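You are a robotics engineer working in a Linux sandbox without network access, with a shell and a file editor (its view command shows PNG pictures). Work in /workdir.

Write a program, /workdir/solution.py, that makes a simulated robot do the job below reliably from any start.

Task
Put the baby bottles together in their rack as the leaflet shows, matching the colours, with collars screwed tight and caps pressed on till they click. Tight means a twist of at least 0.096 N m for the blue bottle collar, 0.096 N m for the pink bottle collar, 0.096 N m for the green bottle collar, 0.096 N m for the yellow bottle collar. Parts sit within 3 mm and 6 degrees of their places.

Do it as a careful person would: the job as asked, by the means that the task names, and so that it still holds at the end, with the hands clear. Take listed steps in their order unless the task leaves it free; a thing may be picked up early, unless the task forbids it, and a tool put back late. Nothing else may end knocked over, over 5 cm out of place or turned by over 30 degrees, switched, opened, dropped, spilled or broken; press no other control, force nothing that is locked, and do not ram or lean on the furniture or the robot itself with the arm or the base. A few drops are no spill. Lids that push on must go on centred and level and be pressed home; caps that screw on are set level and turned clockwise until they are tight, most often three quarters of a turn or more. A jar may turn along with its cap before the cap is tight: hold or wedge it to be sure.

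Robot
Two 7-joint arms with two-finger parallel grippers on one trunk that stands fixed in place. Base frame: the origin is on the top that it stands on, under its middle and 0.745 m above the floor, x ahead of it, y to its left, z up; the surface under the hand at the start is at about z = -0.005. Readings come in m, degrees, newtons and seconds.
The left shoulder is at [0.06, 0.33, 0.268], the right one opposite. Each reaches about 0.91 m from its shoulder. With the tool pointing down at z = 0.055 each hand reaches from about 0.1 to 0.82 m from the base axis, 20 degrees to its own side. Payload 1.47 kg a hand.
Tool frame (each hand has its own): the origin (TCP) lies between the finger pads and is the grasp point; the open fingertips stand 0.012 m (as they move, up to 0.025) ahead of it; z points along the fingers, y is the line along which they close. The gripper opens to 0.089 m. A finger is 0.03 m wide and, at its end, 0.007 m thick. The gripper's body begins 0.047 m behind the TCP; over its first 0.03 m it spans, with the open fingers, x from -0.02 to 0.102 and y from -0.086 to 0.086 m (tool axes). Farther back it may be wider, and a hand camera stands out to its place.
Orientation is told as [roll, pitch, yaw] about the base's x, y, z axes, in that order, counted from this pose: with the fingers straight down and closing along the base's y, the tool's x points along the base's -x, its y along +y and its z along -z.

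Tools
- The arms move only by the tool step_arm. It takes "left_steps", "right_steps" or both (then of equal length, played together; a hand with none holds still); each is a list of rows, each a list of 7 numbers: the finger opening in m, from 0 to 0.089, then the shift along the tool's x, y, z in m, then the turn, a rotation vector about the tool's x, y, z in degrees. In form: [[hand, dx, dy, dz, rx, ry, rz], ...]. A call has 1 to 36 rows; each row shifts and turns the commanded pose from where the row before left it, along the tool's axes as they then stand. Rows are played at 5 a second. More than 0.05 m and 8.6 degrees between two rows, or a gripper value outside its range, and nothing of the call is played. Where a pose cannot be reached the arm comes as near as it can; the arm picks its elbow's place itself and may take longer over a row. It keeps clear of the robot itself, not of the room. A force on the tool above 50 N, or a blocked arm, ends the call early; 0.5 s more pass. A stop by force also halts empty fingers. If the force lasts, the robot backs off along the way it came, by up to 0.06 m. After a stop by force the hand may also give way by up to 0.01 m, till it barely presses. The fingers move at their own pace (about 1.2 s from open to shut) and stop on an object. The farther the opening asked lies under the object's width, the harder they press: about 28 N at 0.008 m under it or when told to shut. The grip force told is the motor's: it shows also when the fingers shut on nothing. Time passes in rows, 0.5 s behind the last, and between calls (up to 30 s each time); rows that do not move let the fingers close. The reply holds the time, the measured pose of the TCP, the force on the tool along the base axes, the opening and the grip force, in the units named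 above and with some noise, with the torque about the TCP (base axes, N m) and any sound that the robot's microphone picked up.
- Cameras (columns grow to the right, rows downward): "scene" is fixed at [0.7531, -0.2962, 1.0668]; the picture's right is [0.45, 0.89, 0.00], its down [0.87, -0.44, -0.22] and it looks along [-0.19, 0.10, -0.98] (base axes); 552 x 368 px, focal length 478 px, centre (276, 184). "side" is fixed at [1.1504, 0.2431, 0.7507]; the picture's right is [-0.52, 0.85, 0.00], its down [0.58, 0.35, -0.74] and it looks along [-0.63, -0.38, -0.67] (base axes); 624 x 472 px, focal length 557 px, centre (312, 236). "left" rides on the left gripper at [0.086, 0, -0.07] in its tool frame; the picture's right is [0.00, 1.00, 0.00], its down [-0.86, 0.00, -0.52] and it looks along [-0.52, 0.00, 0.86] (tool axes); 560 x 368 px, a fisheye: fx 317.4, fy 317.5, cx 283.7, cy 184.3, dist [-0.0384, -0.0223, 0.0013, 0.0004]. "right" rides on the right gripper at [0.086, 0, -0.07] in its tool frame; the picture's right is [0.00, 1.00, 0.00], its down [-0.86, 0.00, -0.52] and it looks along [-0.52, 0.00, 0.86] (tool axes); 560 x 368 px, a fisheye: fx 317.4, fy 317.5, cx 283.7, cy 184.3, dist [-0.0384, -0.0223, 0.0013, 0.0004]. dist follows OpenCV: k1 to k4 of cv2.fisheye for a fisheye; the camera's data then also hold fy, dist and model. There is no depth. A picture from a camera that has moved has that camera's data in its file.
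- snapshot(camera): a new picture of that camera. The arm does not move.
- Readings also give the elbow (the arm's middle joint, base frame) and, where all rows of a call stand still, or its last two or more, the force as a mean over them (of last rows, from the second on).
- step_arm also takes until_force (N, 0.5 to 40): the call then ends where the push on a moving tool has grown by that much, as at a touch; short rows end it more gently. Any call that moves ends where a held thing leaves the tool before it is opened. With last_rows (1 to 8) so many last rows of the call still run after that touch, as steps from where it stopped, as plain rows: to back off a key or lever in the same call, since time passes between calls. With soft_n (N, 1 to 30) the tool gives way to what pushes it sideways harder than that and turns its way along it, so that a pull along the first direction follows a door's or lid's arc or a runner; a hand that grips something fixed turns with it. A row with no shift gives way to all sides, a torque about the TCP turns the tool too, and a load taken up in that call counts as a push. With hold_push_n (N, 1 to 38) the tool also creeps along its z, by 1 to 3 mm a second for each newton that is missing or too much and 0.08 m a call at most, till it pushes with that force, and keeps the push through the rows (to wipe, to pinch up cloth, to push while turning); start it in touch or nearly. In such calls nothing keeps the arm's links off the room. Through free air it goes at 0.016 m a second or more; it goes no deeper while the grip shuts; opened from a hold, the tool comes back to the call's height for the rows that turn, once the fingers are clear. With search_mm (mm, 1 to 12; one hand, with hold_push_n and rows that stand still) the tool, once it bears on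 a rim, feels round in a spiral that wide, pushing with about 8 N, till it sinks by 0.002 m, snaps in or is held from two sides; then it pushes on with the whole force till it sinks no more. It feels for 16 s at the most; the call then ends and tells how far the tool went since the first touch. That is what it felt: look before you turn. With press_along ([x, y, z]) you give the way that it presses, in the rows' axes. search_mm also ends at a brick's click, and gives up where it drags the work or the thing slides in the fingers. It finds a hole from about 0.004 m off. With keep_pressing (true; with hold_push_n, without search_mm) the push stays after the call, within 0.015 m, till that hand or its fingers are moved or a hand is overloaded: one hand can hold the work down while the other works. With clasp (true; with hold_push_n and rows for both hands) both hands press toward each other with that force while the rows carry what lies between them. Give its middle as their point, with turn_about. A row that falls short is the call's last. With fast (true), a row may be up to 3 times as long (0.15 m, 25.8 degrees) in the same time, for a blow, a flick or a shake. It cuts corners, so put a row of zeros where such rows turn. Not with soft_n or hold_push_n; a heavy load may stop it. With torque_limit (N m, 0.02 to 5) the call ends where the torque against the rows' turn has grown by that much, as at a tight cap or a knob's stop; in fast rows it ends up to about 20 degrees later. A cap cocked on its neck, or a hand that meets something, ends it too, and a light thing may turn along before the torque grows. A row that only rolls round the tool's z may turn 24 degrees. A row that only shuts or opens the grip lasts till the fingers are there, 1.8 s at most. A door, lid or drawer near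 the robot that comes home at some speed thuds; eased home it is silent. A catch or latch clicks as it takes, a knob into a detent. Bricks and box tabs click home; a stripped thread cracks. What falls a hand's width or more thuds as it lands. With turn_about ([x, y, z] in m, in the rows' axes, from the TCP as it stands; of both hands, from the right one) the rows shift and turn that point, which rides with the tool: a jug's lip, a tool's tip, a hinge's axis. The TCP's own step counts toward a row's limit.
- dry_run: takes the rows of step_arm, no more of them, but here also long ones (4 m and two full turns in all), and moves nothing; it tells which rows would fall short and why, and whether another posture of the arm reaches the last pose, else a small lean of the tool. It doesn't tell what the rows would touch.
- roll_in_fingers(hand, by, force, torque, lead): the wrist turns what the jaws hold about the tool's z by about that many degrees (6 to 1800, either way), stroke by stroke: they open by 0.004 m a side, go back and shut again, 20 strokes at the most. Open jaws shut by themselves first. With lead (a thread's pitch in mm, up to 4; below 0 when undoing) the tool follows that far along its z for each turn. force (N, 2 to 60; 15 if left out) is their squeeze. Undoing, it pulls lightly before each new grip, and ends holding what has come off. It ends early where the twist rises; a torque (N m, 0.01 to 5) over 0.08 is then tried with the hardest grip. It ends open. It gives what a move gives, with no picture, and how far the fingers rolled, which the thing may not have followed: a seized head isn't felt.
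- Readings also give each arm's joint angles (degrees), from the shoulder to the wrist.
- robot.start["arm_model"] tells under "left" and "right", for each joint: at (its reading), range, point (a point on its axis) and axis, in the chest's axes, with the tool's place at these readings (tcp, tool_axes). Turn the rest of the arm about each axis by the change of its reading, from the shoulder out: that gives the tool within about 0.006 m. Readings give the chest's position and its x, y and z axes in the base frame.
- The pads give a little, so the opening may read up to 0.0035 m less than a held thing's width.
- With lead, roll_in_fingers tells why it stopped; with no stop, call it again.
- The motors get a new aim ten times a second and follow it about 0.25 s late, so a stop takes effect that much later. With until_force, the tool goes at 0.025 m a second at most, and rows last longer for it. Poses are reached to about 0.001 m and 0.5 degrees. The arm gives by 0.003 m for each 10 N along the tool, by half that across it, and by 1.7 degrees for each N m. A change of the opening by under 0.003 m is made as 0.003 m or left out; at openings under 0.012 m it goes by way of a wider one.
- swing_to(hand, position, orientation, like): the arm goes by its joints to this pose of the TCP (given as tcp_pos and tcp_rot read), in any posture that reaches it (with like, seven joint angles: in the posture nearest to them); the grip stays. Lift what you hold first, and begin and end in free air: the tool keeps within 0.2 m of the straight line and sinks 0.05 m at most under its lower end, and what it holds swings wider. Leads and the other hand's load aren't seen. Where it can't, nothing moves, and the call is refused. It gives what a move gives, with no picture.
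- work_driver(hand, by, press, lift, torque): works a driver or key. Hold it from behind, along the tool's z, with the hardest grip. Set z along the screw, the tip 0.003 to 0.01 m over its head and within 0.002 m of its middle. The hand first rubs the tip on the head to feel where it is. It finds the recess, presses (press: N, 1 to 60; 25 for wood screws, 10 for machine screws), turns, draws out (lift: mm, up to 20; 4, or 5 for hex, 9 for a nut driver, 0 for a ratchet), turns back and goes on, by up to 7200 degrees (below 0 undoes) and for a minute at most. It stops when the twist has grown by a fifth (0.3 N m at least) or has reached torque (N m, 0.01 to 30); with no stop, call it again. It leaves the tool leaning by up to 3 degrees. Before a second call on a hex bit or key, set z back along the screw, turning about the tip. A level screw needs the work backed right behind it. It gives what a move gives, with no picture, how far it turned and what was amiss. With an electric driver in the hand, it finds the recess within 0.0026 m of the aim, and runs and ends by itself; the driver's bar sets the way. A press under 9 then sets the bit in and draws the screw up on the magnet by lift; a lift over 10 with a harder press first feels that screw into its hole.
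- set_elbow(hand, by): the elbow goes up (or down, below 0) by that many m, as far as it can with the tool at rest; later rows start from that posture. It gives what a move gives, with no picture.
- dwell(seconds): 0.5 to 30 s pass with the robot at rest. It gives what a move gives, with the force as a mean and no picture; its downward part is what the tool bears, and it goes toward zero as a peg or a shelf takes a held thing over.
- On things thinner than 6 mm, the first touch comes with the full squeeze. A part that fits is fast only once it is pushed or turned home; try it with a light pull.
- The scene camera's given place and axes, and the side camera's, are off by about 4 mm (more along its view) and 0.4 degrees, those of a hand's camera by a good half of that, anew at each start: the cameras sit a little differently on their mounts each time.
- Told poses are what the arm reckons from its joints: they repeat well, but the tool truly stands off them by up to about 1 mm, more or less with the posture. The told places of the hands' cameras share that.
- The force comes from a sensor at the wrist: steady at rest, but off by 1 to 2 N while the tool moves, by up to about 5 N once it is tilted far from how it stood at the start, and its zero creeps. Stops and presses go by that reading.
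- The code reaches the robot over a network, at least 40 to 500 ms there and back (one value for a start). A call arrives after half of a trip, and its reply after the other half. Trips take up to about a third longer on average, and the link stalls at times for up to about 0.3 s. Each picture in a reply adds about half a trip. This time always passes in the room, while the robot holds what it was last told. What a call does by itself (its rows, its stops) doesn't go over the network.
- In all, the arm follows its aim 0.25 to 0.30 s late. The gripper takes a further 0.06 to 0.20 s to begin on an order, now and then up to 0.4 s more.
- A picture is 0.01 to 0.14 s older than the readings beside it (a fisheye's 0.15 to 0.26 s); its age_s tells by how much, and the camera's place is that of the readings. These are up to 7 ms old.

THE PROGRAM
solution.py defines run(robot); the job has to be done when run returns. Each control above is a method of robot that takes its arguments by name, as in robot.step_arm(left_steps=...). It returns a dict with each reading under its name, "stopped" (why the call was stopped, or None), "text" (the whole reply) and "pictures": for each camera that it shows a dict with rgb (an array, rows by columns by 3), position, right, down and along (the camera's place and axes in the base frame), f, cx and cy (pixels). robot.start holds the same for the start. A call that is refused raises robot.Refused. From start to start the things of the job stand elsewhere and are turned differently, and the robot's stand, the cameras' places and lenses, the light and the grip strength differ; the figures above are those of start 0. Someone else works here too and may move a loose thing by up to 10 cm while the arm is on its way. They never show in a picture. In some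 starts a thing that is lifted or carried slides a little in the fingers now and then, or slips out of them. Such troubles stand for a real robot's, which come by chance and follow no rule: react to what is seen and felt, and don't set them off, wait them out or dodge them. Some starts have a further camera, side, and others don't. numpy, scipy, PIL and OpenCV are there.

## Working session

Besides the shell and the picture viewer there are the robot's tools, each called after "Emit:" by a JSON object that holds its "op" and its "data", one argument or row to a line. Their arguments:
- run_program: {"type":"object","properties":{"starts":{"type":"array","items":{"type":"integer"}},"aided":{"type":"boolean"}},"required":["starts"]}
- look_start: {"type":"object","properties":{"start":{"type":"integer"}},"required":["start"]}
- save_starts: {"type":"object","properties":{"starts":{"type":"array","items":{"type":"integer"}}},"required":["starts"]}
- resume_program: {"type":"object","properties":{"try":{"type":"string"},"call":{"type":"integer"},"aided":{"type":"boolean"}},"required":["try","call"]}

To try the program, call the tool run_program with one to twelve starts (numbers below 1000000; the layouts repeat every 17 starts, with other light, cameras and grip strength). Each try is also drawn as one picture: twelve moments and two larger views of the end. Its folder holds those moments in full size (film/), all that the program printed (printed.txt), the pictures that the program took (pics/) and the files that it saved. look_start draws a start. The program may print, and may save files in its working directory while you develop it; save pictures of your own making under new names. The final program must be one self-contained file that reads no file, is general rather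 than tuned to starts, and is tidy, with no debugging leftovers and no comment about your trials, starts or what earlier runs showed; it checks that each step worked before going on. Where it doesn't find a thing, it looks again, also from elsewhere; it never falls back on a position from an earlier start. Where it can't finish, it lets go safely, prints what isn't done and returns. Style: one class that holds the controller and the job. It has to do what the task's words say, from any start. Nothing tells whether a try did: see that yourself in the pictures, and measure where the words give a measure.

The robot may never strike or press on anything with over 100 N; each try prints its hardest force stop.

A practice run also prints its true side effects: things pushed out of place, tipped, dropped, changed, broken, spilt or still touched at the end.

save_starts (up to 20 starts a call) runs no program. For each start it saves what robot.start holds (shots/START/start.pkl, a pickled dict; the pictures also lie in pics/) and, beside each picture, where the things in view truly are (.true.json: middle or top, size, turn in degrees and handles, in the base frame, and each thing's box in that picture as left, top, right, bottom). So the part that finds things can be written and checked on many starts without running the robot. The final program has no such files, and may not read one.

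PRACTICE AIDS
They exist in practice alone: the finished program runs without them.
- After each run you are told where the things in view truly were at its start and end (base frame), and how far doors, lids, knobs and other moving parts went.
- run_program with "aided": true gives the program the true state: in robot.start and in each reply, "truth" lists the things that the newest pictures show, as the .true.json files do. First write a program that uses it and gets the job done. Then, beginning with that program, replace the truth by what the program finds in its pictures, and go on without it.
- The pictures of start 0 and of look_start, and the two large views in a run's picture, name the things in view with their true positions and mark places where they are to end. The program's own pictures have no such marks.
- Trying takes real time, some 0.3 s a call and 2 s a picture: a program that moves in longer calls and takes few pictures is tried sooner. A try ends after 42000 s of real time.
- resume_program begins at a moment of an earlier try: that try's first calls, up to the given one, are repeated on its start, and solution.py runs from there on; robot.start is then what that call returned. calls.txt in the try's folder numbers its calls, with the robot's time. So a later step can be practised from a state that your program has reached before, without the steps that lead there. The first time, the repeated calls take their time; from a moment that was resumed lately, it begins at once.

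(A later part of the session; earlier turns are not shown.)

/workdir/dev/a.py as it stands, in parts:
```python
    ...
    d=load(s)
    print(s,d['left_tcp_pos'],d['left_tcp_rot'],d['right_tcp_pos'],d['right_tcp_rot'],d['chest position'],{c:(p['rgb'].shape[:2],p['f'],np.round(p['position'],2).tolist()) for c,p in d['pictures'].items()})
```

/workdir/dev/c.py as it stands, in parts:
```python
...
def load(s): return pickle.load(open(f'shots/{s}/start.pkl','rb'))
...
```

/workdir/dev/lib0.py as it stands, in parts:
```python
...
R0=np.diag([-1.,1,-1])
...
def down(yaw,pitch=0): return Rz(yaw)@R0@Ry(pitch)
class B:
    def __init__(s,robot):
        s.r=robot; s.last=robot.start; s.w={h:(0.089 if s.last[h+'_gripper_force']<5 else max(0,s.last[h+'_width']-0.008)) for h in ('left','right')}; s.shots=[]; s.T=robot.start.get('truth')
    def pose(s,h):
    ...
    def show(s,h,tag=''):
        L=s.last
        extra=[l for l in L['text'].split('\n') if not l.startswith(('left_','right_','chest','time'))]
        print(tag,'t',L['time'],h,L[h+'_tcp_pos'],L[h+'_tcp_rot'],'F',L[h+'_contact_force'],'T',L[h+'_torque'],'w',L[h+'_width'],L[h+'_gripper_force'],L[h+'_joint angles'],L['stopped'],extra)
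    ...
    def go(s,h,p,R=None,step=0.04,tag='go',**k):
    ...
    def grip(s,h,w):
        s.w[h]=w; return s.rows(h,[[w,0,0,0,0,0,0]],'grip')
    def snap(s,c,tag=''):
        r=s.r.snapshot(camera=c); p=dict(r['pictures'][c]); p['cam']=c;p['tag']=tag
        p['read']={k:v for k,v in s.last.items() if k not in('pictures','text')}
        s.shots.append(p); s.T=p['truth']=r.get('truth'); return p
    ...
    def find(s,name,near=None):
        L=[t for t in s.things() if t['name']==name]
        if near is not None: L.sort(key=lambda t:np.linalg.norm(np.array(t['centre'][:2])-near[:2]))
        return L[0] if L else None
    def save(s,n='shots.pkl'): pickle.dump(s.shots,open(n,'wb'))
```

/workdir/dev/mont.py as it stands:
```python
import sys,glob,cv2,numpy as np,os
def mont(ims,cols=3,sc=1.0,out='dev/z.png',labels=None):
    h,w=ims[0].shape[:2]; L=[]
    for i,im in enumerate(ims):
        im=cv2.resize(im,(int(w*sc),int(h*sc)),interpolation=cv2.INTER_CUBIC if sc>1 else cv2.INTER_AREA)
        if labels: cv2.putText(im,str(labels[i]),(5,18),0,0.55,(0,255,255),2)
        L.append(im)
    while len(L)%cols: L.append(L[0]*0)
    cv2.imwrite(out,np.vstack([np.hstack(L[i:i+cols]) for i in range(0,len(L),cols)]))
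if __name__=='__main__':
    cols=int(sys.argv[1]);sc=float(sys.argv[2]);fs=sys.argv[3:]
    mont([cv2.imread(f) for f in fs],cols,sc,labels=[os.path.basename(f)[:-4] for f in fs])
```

View /workdir/dev/z.png

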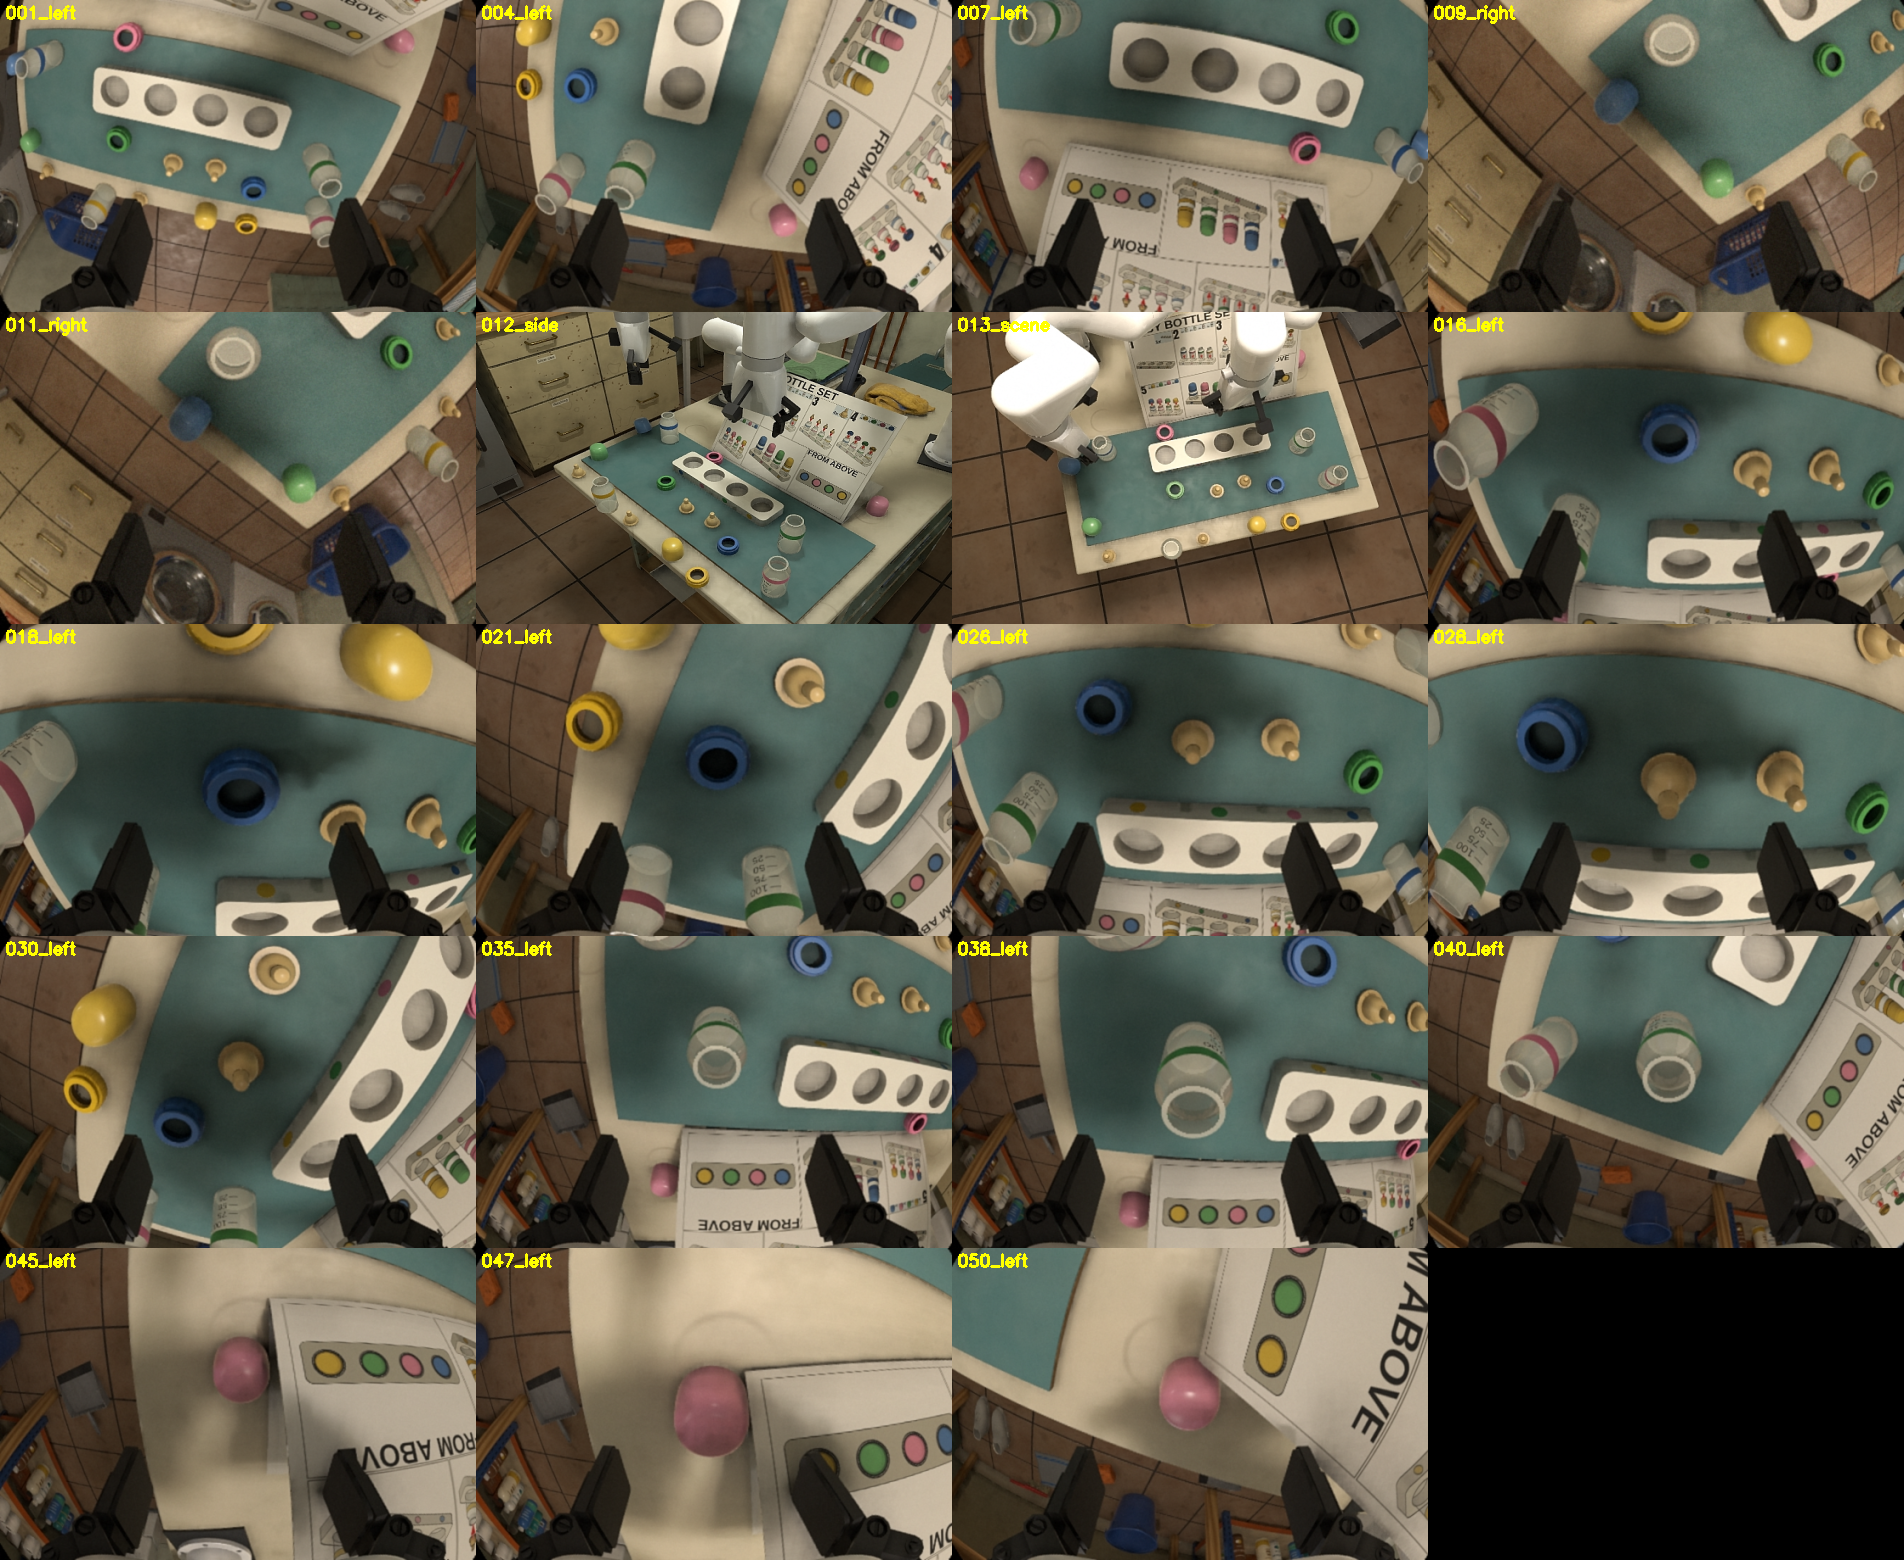

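```bash
cd /workdir; cat > dev/cam0.py <<'E'
import numpy as np, cv2, pickle
from scipy.spatial.transform import Rotation as Rot
from scipy.optimize import least_squares
from scipy.ndimage import map_coordinates
class Cam:
    def __init__(s,p,fix=np.zeros(6)):
        s.d=p; R=np.array([p['right'],p['down'],p['along']]).T; u,_,v=np.linalg.svd(R); s.R0=u@v; s.p0=np.array(p['position']); s.set(fix)
        s.f=np.array([p['f'],p.get('fy',p['f'])]); s.c=np.array([p['cx'],p['cy']]); s.k=p.get('dist'); s.rgb=p['rgb']
    def set(s,fix):
        s.p=s.p0+s.R0@fix[:3]; s.R=s.R0@Rot.from_rotvec(fix[3:6]).as_matrix(); return s
    def proj(s,X):
        q=(np.asarray(X)-s.p)@s.R
        if s.k is None: return q[...,:2]/q[...,2:]*s.f+s.c
        r=np.hypot(q[...,0],q[...,1]); t=np.arctan2(r,q[...,2]); t2=t*t;k=s.k
        td=t*(1+t2*(k[0]+t2*(k[1]+t2*(k[2]+t2*k[3]))))
        return q[...,:2]*(td/np.maximum(r,1e-12))[...,None]*s.f+s.c
    def ray(s,uv):
        m=(np.asarray(uv,float)-s.c)/s.f
        if s.k is None: d=np.concatenate([m,np.ones(m.shape[:-1]+(1,))],-1)
        else:
            td=np.linalg.norm(m,axis=-1);t=td.copy();k=s.k
            for _ in range(15):
                t2=t*t;t=td/(1+t2*(k[0]+t2*(k[1]+t2*(k[2]+t2*k[3]))))
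            d=np.concatenate([m*(np.sin(t)/np.maximum(td,1e-12))[...,None],np.cos(t)[...,None]],-1)
        d=d@s.R.T; return d/np.linalg.norm(d,axis=-1,keepdims=True)
    def onz(s,uv,z):
        d=s.ray(uv); return s.p+d*((z-s.p[2])/d[...,2:])
def edges(cam,X,T,rng,sign=0):
    u=cam.proj(X); t=cam.proj(X+1e-4*T)-u; n=np.stack([t[:,1],-t[:,0]],1); n/=np.linalg.norm(n,axis=1,keepdims=True)
    o=np.arange(-rng-1,rng+1.01,0.25); P=(u[:,None]+o[None,:,None]*n[:,None]).astype(np.float32)
    im=cv2.GaussianBlur(cam.rgb.astype(np.float32),(0,0),0.6)
    S=cv2.remap(im,P[...,0],P[...,1],cv2.INTER_CUBIC)
    g=np.linalg.norm(S[:,6:]-S[:,:-6],axis=2); k=g.argmax(1)
    ok=(u[:,0]>5)&(u[:,0]<im.shape[1]-5)&(u[:,1]>5)&(u[:,1]<im.shape[0]-5)&(g.max(1)>12)&(S.sum(2).min(1)>90)
    return u+o[3:-3][k][:,None]*n,n,ok
E
cat > dev/d.py <<'E'
import sys; sys.path.insert(0,'dev')
from cam0 import *
from mont import mont
S=pickle.load(open('runs/004_start0/shots.pkl','rb'))
C=[Cam(p) for p in S if p['cam']=='left'][:11]
c=C[1]
a=c.onz(np.array([[(1145-952)/.85,60/.85],[(1333-952)/.85,97/.85]]),0.032);print(a,np.linalg.norm(a[0]-a[1])/3)
d=a[0]-a[1]
x=np.r_[a.mean(0),np.arctan2(d[1],d[0]),np.linalg.norm(d)/3,0.026,np.zeros(6)]
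th=np.linspace(0,2*np.pi,40,endpoint=False)
ring=np.stack([np.cos(th),np.sin(th),0*th],1);T=np.tile(np.stack([-np.sin(th),np.cos(th),0*th],1),(4,1))
def model(x):
    u=np.array([np.cos(x[3]),np.sin(x[3]),0])
    return np.concatenate([x[:3]+u*x[4]*(i-1.5)+x[5]*ring for i in range(4)])
for rng in (10,8,6,4,3,2,2,2):
    E=[edges(c.set(x[6:]),model(x),T,rng) for c in C]
    def res(x):
        X=model(x)
        return np.concatenate([(((c.set(x[6:]).proj(X)-e)*n).sum(1))[ok] for c,(e,n,ok) in zip(C,E)]+[x[6:9]/0.002,x[9:]/0.004])
    r=least_squares(res,x,loss='cauchy',f_scale=rng/5,x_scale=1e-3);x=r.x;print(np.round(x,4),np.median(abs(r.fun)),len(r.fun))
ims=[]
for c in C:
    im=cv2.resize(c.rgb[:,:,::-1],None,fx=2,fy=2,interpolation=cv2.INTER_CUBIC)
    for u in c.set(x[6:]).proj(model(x)): cv2.circle(im,(int(round(u[0]*2+.5)),int(round(u[1]*2+.5))),1,(0,0,255),-1)
    ims.append(im)
mont([ims[i] for i in (1,3,5,9)],2,0.85)
E
python3 dev/d.py
```

```text
[[ 0.53729249 -0.00133666  0.032     ]
 [ 0.48153965 -0.22198436  0.032     ]] 0.07586082816206212
[ 5.0890e-01 -1.1340e-01  2.6100e-02  1.3152e+00  7.8100e-02  2.5900e-02
 -2.0000e-04 -1.6000e-03 -1.2000e-03  6.0000e-04  6.0000e-04  1.6000e-03] 0.47024599176609805 1142
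[ 5.089e-01 -1.134e-01  2.610e-02  1.315e+00  7.810e-02  2.610e-02
 -0.000e+00 -2.000e-03 -1.400e-03 -1.300e-03 -1.000e-04  1.800e-03] 0.31147896665859814 1185
[ 5.0880e-01 -1.1340e-01  2.5600e-02  1.3148e+00  7.8100e-02  2.6100e-02
  1.0000e-04 -2.5000e-03 -1.1000e-03 -2.2000e-03 -5.0000e-04  1.9000e-03] 0.28432180255984113 1203
[ 5.088e-01 -1.134e-01  2.490e-02  1.315e+00  7.810e-02  2.610e-02
  1.000e-04 -3.000e-03 -7.000e-04 -2.900e-03 -7.000e-04  2.000e-03] 0.2653347452200179 1214
[ 5.0870e-01 -1.1340e-01  2.4700e-02  1.3151e+00  7.8100e-02  2.6100e-02
  1.0000e-04 -3.1000e-03 -4.0000e-04 -2.8000e-03 -6.0000e-04  2.0000e-03] 0.25294031498704234 1218
[ 5.0870e-01 -1.1340e-01  2.4400e-02  1.3151e+00  7.8100e-02  2.6100e-02
  1.0000e-04 -3.1000e-03 -2.0000e-04 -2.7000e-03 -7.0000e-04  2.0000e-03] 0.25108854985138174 1220
[ 5.0870e-01 -1.1340e-01  2.4400e-02  1.3154e+00  7.8100e-02  2.6100e-02
  1.0000e-04 -3.1000e-03 -2.0000e-04 -2.6000e-03 -7.0000e-04  2.0000e-03] 0.2550595098603645 1220
[ 5.0860e-01 -1.1340e-01  2.4400e-02  1.3149e+00  7.8100e-02  2.6100e-02
  1.0000e-04 -3.1000e-03 -2.0000e-04 -2.8000e-03 -9.0000e-04  2.1000e-03] 0.2557073791982613 1221
```

View /workdir/dev/z.png

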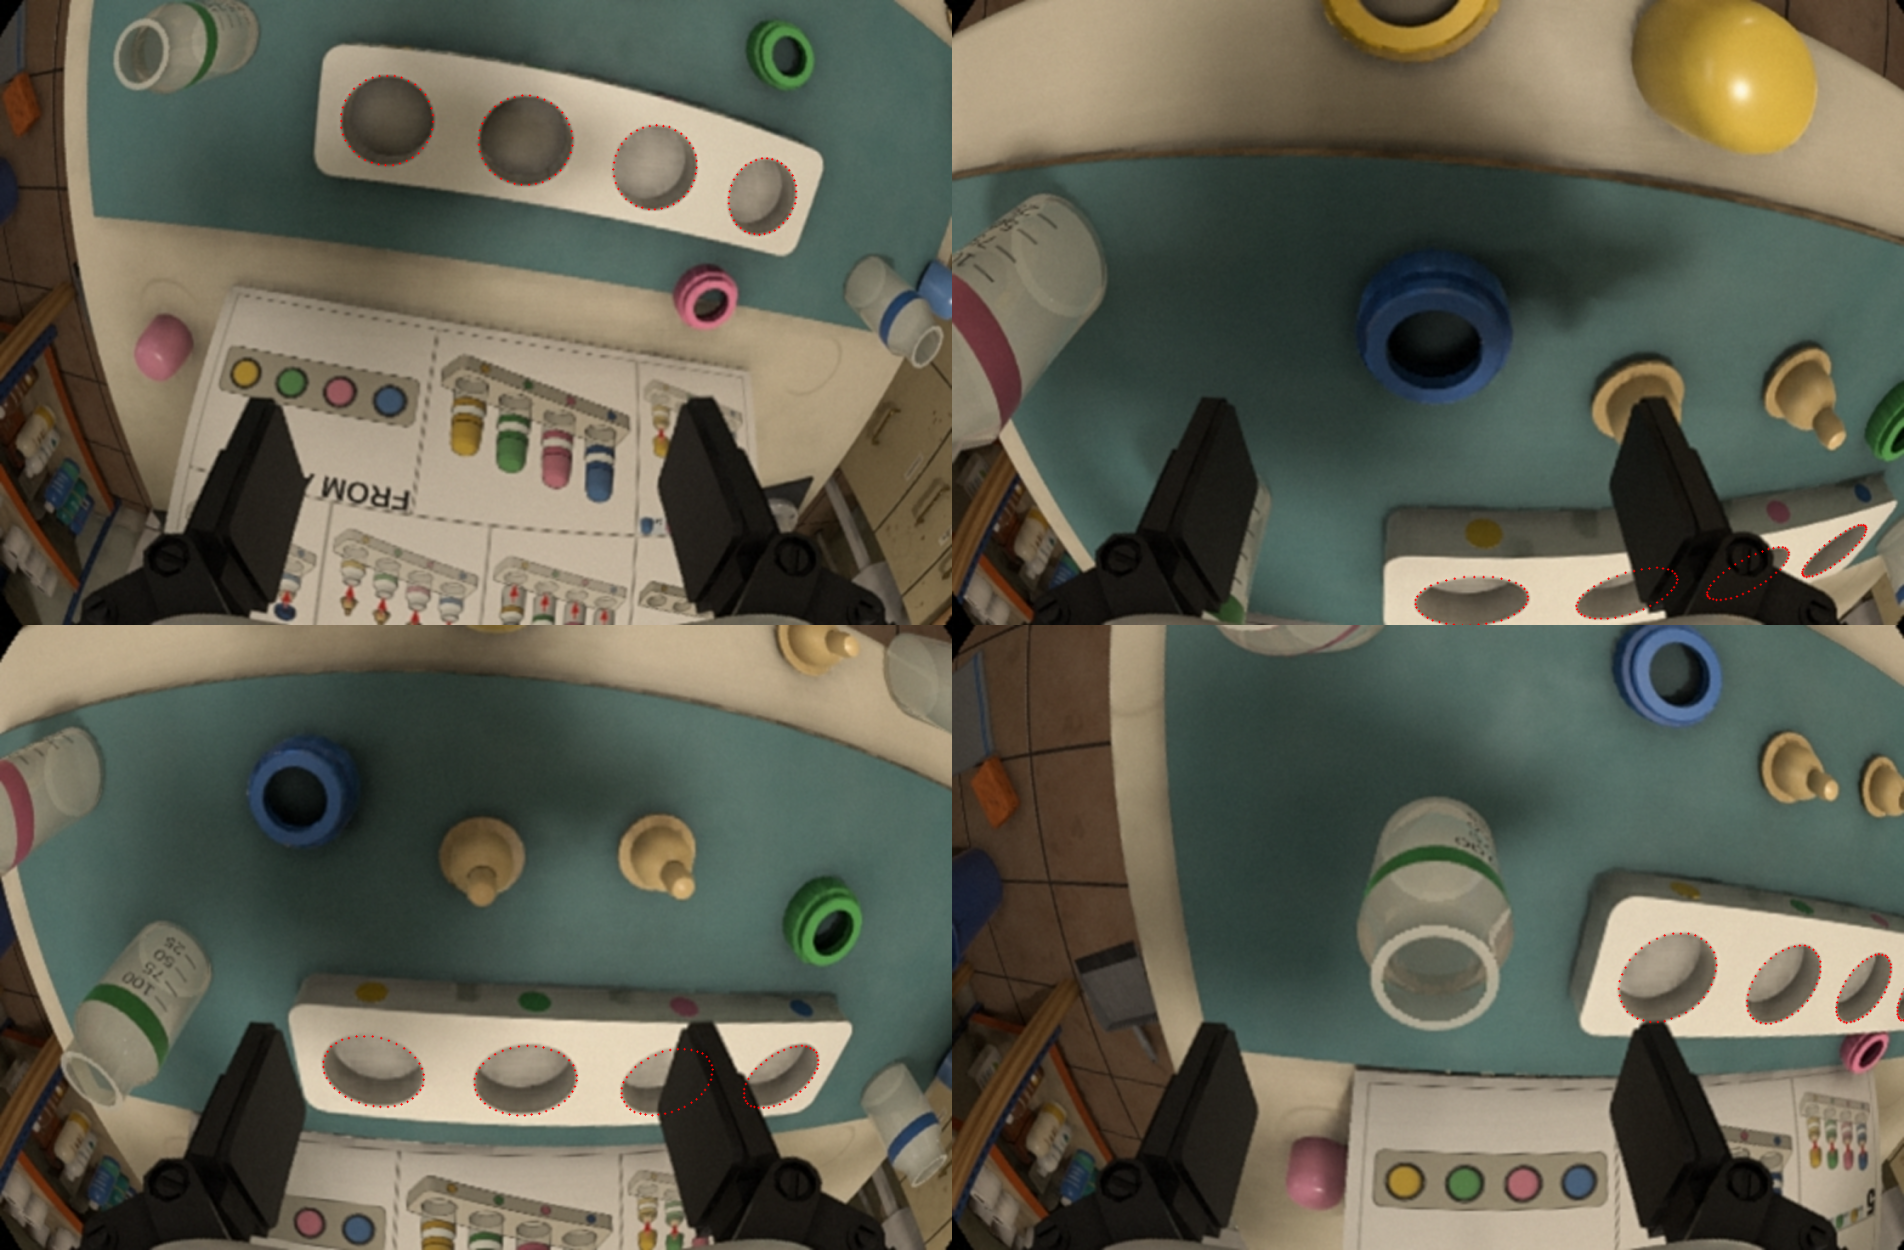

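```bash
cd /workdir; cat >> dev/lib0.py <<'E'
    def fk(s,h,q):
        m=s.model[h]; R=np.eye(3); t=np.zeros(3); P=[];A=[]
        for i in range(7):
            a=np.array(m['axis'][i]);a/=np.linalg.norm(a);p=np.array(m['point'][i])
            P.append(R@p+t);A.append(R@a)
            Q=Rot.from_rotvec(a*np.radians(q[i]-m['at'][i])).as_matrix()
            t=t+R@(p-Q@p);R=R@Q
        ch=np.array(s.last['chest position'])
        return R@np.array(m['tcp'])+t+ch,R@np.array(m['tool_axes']).T,np.array(P)+ch,np.array(A)
    def ik(s,h,p,R):
        sg=-1 if h=='left' else 1
        az=np.degrees(np.arctan2(p[1]+sg*0.33,p[0]-0.06))
        q=np.array([sg*az,10,0,100,0,70,0.])
        for it in range(60):
            x,Q,P,A=s.fk(h,q); e=np.r_[p-x,0.3*Rot.from_matrix(R@Q.T).as_rotvec()]
            J=np.vstack([np.cross(A,x-P).T,0.3*A.T]);J[:,2]=0
            d=J.T@np.linalg.solve(J@J.T+1e-4*np.eye(6),e); d*=min(1,0.4/abs(d).max()) if abs(d).max()>0 else 1
            q+=np.degrees(d)
        return q
    def swing(s,h,p,R):
        p=np.array(p,float);q=s.ik(h,p,R)
        s.last=s.r.swing_to(hand=h,position=p.tolist(),orientation=Rot.from_matrix(R@R0).as_euler('xyz',degrees=True).tolist(),like=q.tolist()); s.show(h,'swing'+str(np.round(q)))
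E
sed -i "s/s.r=robot; s.last=robot.start;/s.r=robot; s.last=robot.start; s.model=robot.start.get('arm_model');/" dev/lib0.py
sed -i "s/if not l.startswith(('left_','right_','chest','time'))/if not l.startswith(('left_','right_','chest','time','stops so','left joints a','right joints a'))/" dev/lib0.py
cat dev/lib0.py - > solution.py <<'E'
def run(robot):
    b=B(robot)
    u=np.array([np.cos(1.315),np.sin(1.315),0]); H=[np.array([0.5086,-0.1134,0])+u*0.078*(i-1.5) for i in range(4)]
    Z=lambda p,z:np.array([p[0],p[1],z])
    def tr(n,near=None):
        t=b.find(n,near); print('TRUTH',t and (n,t['centre'],t['yaw'],t['tilt'],t['foot_top_z'],{k:v for k,v in t.items() if k not in('name','centre','yaw','tilt','foot_top_z','size')}))
    b.swing('right',[0.45,-0.35,0.27],down(180))
    b.swing('left',[0.55,0.1,0.27],down(165))
    L='left';Rr='right'
    b.go(Rr,Z(H[2]-u*0.16,0.17),down(75,-40))
    c=[0.61,0.101]
    b.go(L,Z(c,0.15)); b.w[L]=0.06; b.go(L,Z(c,0.1)); b.grip(L,0.02); b.snap(L)
    b.go(L,Z(c,0.14)); b.go(L,Z(H[2],0.14)); b.snap(L); b.snap(Rr); tr('green baby bottle')
    b.go(L,Z(H[2],0.09),until_force=4); b.snap(Rr);tr('green baby bottle')
    b.grip(L,0.06); b.go(L,Z(H[2],0.16)); b.snap(L); tr('green baby bottle')
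    c=np.array([0.634,-0.075])
    b.go(L,Z(c,0.16)); b.go(L,Z(c,0.035)); b.grip(L,0.015); b.snap(L)
    b.go(L,Z(c,0.16)); b.go(L,Z(H[2],0.16)); b.snap(L); b.snap(Rr); tr('bottle teat',H[2])
    b.go(L,Z(H[2],0.11),until_force=2); b.snap(Rr);tr('bottle teat',H[2])
    b.grip(L,0.05); b.go(L,Z(H[2],0.2)); b.snap(L); b.snap(Rr); tr('bottle teat',H[2])
    b.go(L,Z(H[2]+u*0.16,0.2));b.go(L,Z(H[2]+u*0.16,0.17),down(255,-40))
    c=np.array([0.573,-0.246])
    b.go(Rr,Z(c,0.2),down(165)); b.w[Rr]=0.07; b.go(Rr,Z(c,0.03)); b.grip(Rr,0.035); b.snap(Rr)
    b.go(Rr,Z(c,0.19)); b.go(Rr,Z(H[2],0.19)); b.snap(L); b.snap(Rr); tr('green bottle collar')
    b.go(Rr,Z(H[2],0.1),until_force=3); b.snap(L);b.snap(Rr);tr('green bottle collar');tr('green baby bottle');tr('bottle teat',H[2])
    b.save()
E
```

```text
(no output)
```

Emit:
{"op": "run_program", "data": {
  "starts": [0],
  "aided": true
}}

```text
start 0: the program ran to its end; ended at 62 s after 43 calls; force stops 0; side effects: by collar2 is still touched; picture: runs/005_start0/film.png
truly, at the start (base frame, m): blue baby bottle middle [0.398, -0.36, 0.054], turned -20.0 degrees; bottle teat middle [0.649, -0.471, 0.016], turned -109.0 degrees; pink baby bottle middle [0.729, 0.12, 0.054], turned 67.0 degrees; bottle teat middle [0.624, -0.151, 0.025], turned -141.0 degrees; green baby bottle middle [0.61, 0.101, 0.054], turned 37.0 degrees; bottle teat middle [0.634, -0.075, 0.025], turned -163.0 degrees; yellow baby bottle middle [0.707, -0.321, 0.045], turned -22.0 degrees; bottle teat middle [0.718, -0.241, 0.016], turned 175.0 degrees; blue bottle collar middle [0.679, -0.008, 0.014], turned 168.0 degrees; blue bottle cap middle [0.391, -0.465, 0.023], turned -25.0 degrees; pink bottle collar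 middle [0.398, -0.201, 0.014], turned -152.0 degrees; pink bottle cap middle [0.389, 0.225, 0.016], turned 108.0 degrees; green bottle collar middle [0.573, -0.246, 0.014], turned -99.0 degrees; green bottle cap middle [0.563, -0.476, 0.025], turned -19.0 degrees; yellow bottle collar middle [0.781, -0.02, 0.005], turned -142.0 degrees; yellow bottle cap middle [0.749, -0.102, 0.016], turned 97.0 degrees
truly, at the end (base frame, m): blue baby bottle middle [0.398, -0.36, 0.054], turned -20.0 degrees; bottle teat middle [0.649, -0.471, 0.016], turned -109.0 degrees; pink baby bottle middle [0.729, 0.12, 0.054], turned 67.0 degrees; bottle teat middle [0.624, -0.151, 0.025], turned -141.0 degrees; green baby bottle middle [0.376, -0.116, 0.02], turned -16.0 degrees; bottle teat middle [0.514, -0.079, 0.03], turned 170.0 degrees; yellow baby bottle middle [0.707, -0.321, 0.045], turned -22.0 degrees; bottle teat middle [0.718, -0.241, 0.016], turned 175.0 degrees; blue bottle collar middle [0.679, -0.008, 0.014], turned 168.0 degrees; blue bottle cap middle [0.391, -0.465, 0.023], turned -26.0 degrees; pink bottle collar middle [0.398, -0.201, 0.014], turned -152.0 degrees; pink bottle cap middle [0.389, 0.225, 0.016], turned 108.0 degrees; green bottle collar middle [0.519, -0.076, 0.084], turned -99.0 degrees; green bottle cap middle [0.563, -0.476, 0.025], turned -19.0 degrees; yellow bottle collar middle [0.781, -0.02, 0.005], turned -142.0 degrees; yellow bottle cap middle [0.749, -0.102, 0.016], turned 97.0 degrees
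go[ 0.5185 -0.0757  0.11  ] t 36.4 left [0.518, -0.0758, 0.1101] [0.1, 0.1, 164.8] F [0.2, 0.2, -0.4] T [-0.03, 0.04, 0.0] w 0.0196 12.6 [38.0, 34.1, 4.4, 89.6, -2.9, 56.4, 28.1] None []
TRUTH ('bottle teat', [0.518, -0.076, 0.1], -163.0, 0, [0.079, 0.121], {})
grip t 38.2 left [0.518, -0.0759, 0.1105] [0.1, 0.1, 164.8] F [0.2, 0.1, -0.1] T [-0.03, 0.04, 0.0] w 0.0497 0.1 [38.0, 34.0, 4.4, 89.6, -2.9, 56.4, 28.1] None []
go[ 0.5185 -0.0757  0.2   ] t 40.2 left [0.5191, -0.0759, 0.1987] [0.1, 0.1, 164.8] F [-0.2, 0.1, -0.4] T [-0.02, -0.04, 0.0] w 0.0497 0.1 [37.8, 29.3, 4.9, 82.1, -2.5, 68.5, 27.8] None []
TRUTH ('bottle teat', [0.514, -0.079, 0.03], 170.0, 0, [0.009, 0.051], {})
go[0.559  0.0791 0.2   ] t 43.3 left [0.5592, 0.0788, 0.2021] [0.1, 0.1, 164.8] F [-0.3, 0.4, -0.4] T [-0.06, -0.05, -0.01] w 0.0497 0.0 [25.6, 18.1, 1.3, 98.1, -0.4, 63.7, 11.8] None []
go[0.559  0.0791 0.17  ] t 46.5 left [0.5584, 0.0789, 0.1696] [-0.3, -39.8, -104.5] F [0.1, 0.1, 0.2] T [0.0, 0.01, -0.01] w 0.0497 0.1 [14.9, 21.7, -2.5, 104.5, 46.1, 64.8, 63.3] None []
go[ 0.573 -0.246  0.2  ] t 49.7 right [0.5736, -0.2458, 0.1996] [0.1, -0.2, 164.9] F [-0.1, 0.0, 0.0] T [0.0, -0.02, 0.0] w 0.0887 0.1 [3.4, 11.3, 6.4, 107.8, -1.5, 61.2, 25.5] None []
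go[ 0.573 -0.246  0.03 ] t 51.4 right [0.5729, -0.2461, 0.0305] [0.1, -0.2, 164.8] F [0.0, 0.1, 0.1] T [-0.01, -0.01, -0.01] w 0.07 0.0 [4.4, 26.8, 5.0, 116.7, -3.8, 36.9, 27.1] None []
grip t 53.1 right [0.5724, -0.2462, 0.0303] [0.1, -0.2, 164.8] F [-0.2, -0.1, 0.1] T [0.01, -0.01, 0.0] w 0.0468 28.3 [4.4, 26.7, 5.0, 116.8, -3.8, 36.8, 27.1] None []
go[ 0.573 -0.246  0.19 ] t 55.0 right [0.5723, -0.246, 0.1903] [0.1, -0.2, 164.8] F [-0.1, 0.1, -0.1] T [0.0, -0.02, 0.0] w 0.0468 28.4 [3.8, 11.6, 5.9, 109.0, -1.4, 59.7, 25.5] None []
go[ 0.5185 -0.0757  0.19  ] t 56.8 right [0.5189, -0.0757, 0.19] [-0.1, 0.0, 165.0] F [-0.1, 0.3, -0.6] T [-0.03, -0.03, -0.01] w 0.0468 28.0 [16.5, 12.6, 13.5, 108.0, -3.3, 59.6, 46.3] None []
TRUTH ('green bottle collar', [0.519, -0.075, 0.173], -99.0, 0, [0.163, 0.183], {})
go[ 0.5185 -0.0757  0.1   ] t 61.7 right [0.5181, -0.0762, 0.0995] [0.0, 0.0, 165.0] F [0.0, 0.4, 0.1] T [-0.06, -0.01, 0.0] w 0.0468 28.5 [17.3, 19.8, 12.5, 114.3, -5.8, 46.5, 48.0] None []
TRUTH ('green bottle collar', [0.519, -0.076, 0.084], -99.0, 0, [0.074, 0.093], {})
TRUTH ('green baby bottle', [0.376, -0.116, 0.02], -16.0, 90, [-0.008, 0.049], {})
TRUTH ('bottle teat', [0.514, -0.079, 0.03], 170.0, 0, [0.009, 0.051], {})
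```

```bash
cd /workdir; head -n 26 runs/005_start0/printed.txt | cut -c1-520;  python3 dev/mont.py 4 0.85 $(ls runs/005_start0/pics/*.png | tail -n +5)
```

```text
swing[ -3. -17.   0. 127.  -0.  70.  -3.] t 3.7 right [0.4497, -0.3503, 0.2701] [0.1, 0.2, 179.9] F [0.0, -0.1, 0.0] T [0.01, 0.0, -0.01] w 0.0887 0.0 [-2.9, -16.8, -0.1, 127.3, -0.1, 69.4, -2.8] None []
swing[25. 13.  0. 94.  0. 73. 10.] t 7.5 left [0.5503, 0.0999, 0.2697] [0.1, 0.0, 165.0] F [-0.3, -0.1, -0.1] T [0.01, -0.05, 0.0] w 0.0887 0.0 [28.5, 12.6, -3.9, 94.4, 1.0, 73.0, 9.4] None []
go[ 0.478  -0.2305  0.17  ] t 11.0 right [0.4773, -0.2304, 0.1701] [0.7, -40.2, 74.6] F [-0.2, 0.1, 1.1] T [-0.11, 0.01, -0.02] w 0.0887 0.0 [-3.8, -6.3, 1.3, 140.9, 54.7, 51.0, 64.7] None []
go[0.61  0.101 0.15 ] t 12.6 left [0.6099, 0.1023, 0.1496] [0.1, -0.1, 164.8] F [-0.1, 0.2, -0.6] T [-0.03, 0.0, 0.0] w 0.0887 0.0 [22.8, 28.1, -0.4, 92.0, 0.4, 59.9, 7.1] None []
go[0.61  0.101 0.1  ] t 13.7 left [0.6097, 0.101, 0.101] [0.1, 0.0, 164.8] F [0.0, -0.1, 0.7] T [0.02, 0.0, 0.0] w 0.0599 0.0 [22.8, 31.6, -0.3, 95.1, 0.3, 53.3, 7.2] None []
grip t 15.2 left [0.6128, 0.0999, 0.1096] [0.1, 0.6, 164.9] F [-2.9, 1.5, 11.3] T [0.02, -0.01, 0.01] w 0.0396 27.8 [22.8, 31.2, -0.3, 94.3, 0.3, 53.9, 7.3] None []
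go[0.61  0.101 0.14 ] t 16.4 left [0.6066, 0.1018, 0.1307] [0.1, 0.0, 164.8] F [-0.2, 0.5, -0.5] T [-0.08, -0.02, 0.01] w 0.036 28.2 [22.8, 28.8, -0.2, 94.3, 0.2, 56.9, 7.3] None []
go[ 0.5185 -0.0757  0.14  ] t 18.2 left [0.5203, -0.076, 0.14] [0.0, 0.0, 164.9] F [0.3, 0.5, -0.5] T [-0.07, 0.03, 0.0] w 0.036 27.7 [38.2, 32.4, 4.1, 87.0, -2.5, 60.6, 27.8] None []
TRUTH ('green baby bottle', [0.519, -0.076, 0.081], 36.0, 0, [0.031, 0.131], {})
go[ 0.5185 -0.0757  0.09  ] t 20.0 left [0.5201, -0.0765, 0.1392] [0.1, 0.1, 164.8] F [0.1, 0.3, 0.0] T [-0.03, -0.02, 0.0] w 0.036 27.8 [38.2, 32.5, 4.2, 87.1, -2.5, 60.4, 27.8] stopped in row 1 (left hand): the force on the tool changed by as much as was asked; the commanded pose now lies on the row's line, as far along as the tool got ["stopped in row 1 (left hand): the force on the tool changed by as much as was asked; the commanded pose now lies on the row's line, as far along as the tool got"]
TRUTH ('green baby bottle', [0.519, -0.076, 0.08], 36.0, 0, [0.03, 0.13], {})
grip t 21.7 left [0.5201, -0.0765, 0.1392] [0.1, 0.0, 164.8] F [-0.1, 0.2, -0.1] T [-0.03, -0.01, 0.0] w 0.0599 0.0 [38.2, 32.5, 4.2, 87.1, -2.5, 60.4, 27.8] None []
go[ 0.5185 -0.0757  0.16  ] t 22.7 left [0.5182, -0.0751, 0.1599] [0.1, 0.1, 164.8] F [-0.2, -0.1, -0.4] T [0.01, -0.03, 0.0] w 0.0599 0.0 [38.2, 30.8, 4.3, 86.3, -2.4, 62.9, 27.8] None []
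TRUTH ('green baby bottle', [0.376, -0.116, 0.02], -16.0, 90, [-0.008, 0.049], {})
go[ 0.634 -0.075  0.16 ] t 25.1 left [0.634, -0.0762, 0.161] [0.1, 0.1, 164.8] F [-0.1, 0.2, -0.2] T [-0.04, -0.02, 0.0] w 0.0599 0.0 [34.2, 58.4, 2.9, 39.3, -2.5, 82.2, 20.9] None []
go[ 0.634 -0.075  0.035] t 26.7 left [0.6343, -0.0745, 0.0362] [0.1, 0.1, 164.8] F [-0.4, 0.0, 0.2] T [-0.03, -0.07, -0.01] w 0.0599 0.1 [33.7, 62.0, 2.8, 53.4, -2.7, 64.5, 21.1] None []
grip t 29.1 left [0.6341, -0.0744, 0.0362] [0.1, 0.1, 164.9] F [-0.6, 0.4, 2.2] T [-0.03, 0.01, 0.0] w 0.0196 11.9 [33.7, 61.9, 2.8, 53.6, -2.7, 64.4, 21.1] None []
go[ 0.634 -0.075  0.16 ] t 30.9 left [0.6333, -0.0752, 0.1569] [0.0, -0.1, 164.8] F [-0.4, 0.6, -0.8] T [-0.1, -0.05, 0.0] w 0.0196 12.4 [34.1, 57.9, 3.0, 40.9, -2.5, 81.4, 20.9] None []
go[ 0.5185 -0.0757  0.16  ] t 33.0 left [0.5193, -0.0752, 0.16] [0.1, 0.1, 164.9] F [-0.2, -0.1, -0.4] T [0.01, -0.02, 0.0] w 0.0196 12.4 [37.9, 31.0, 4.5, 86.0, -2.5, 63.0, 27.8] None []
TRUTH ('bottle teat', [0.52, -0.075, 0.149], -163.0, 0, [0.128, 0.171], {})
go[ 0.5185 -0.0757  0.11  ] t 36.4 left [0.518, -0.0758, 0.1101] [0.1, 0.1, 164.8] F [0.2, 0.2, -0.4] T [-0.03, 0.04, 0.0] w 0.0196 12.6 [38.0, 34.1, 4.4, 89.6, -2.9, 56.4, 28.1] None []
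TRUTH ('bottle teat', [0.518, -0.076, 0.1], -163.0, 0, [0.079, 0.121], {})
grip t 38.2 left [0.518, -0.0759, 0.1105] [0.1, 0.1, 164.8] F [0.2, 0.1, -0.1] T [-0.03, 0.04, 0.0] w 0.0497 0.1 [38.0, 34.0, 4.4, 89.6, -2.9, 56.4, 28.1] None []
go[ 0.5185 -0.0757  0.2   ] t 40.2 left [0.5191, -0.0759, 0.1987] [0.1, 0.1, 164.8] F [-0.2, 0.1, -0.4] T [-0.02, -0.04, 0.0] w 0.0497 0.1 [37.8, 29.3, 4.9, 82.1, -2.5, 68.5, 27.8] None []
TRUTH ('bottle teat', [0.514, -0.079, 0.03], 170.0, 0, [0.009, 0.051], {})
go[0.559  0.0791 0.2   ] t 43.3 left [0.5592, 0.0788, 0.2021] [0.1, 0.1, 164.8] F [-0.3, 0.4, -0.4] T [-0.06, -0.05, -0.01] w 0.0497 0.0 [25.6, 18.1, 1.3, 98.1, -0.4, 63.7, 11.8] None []
```

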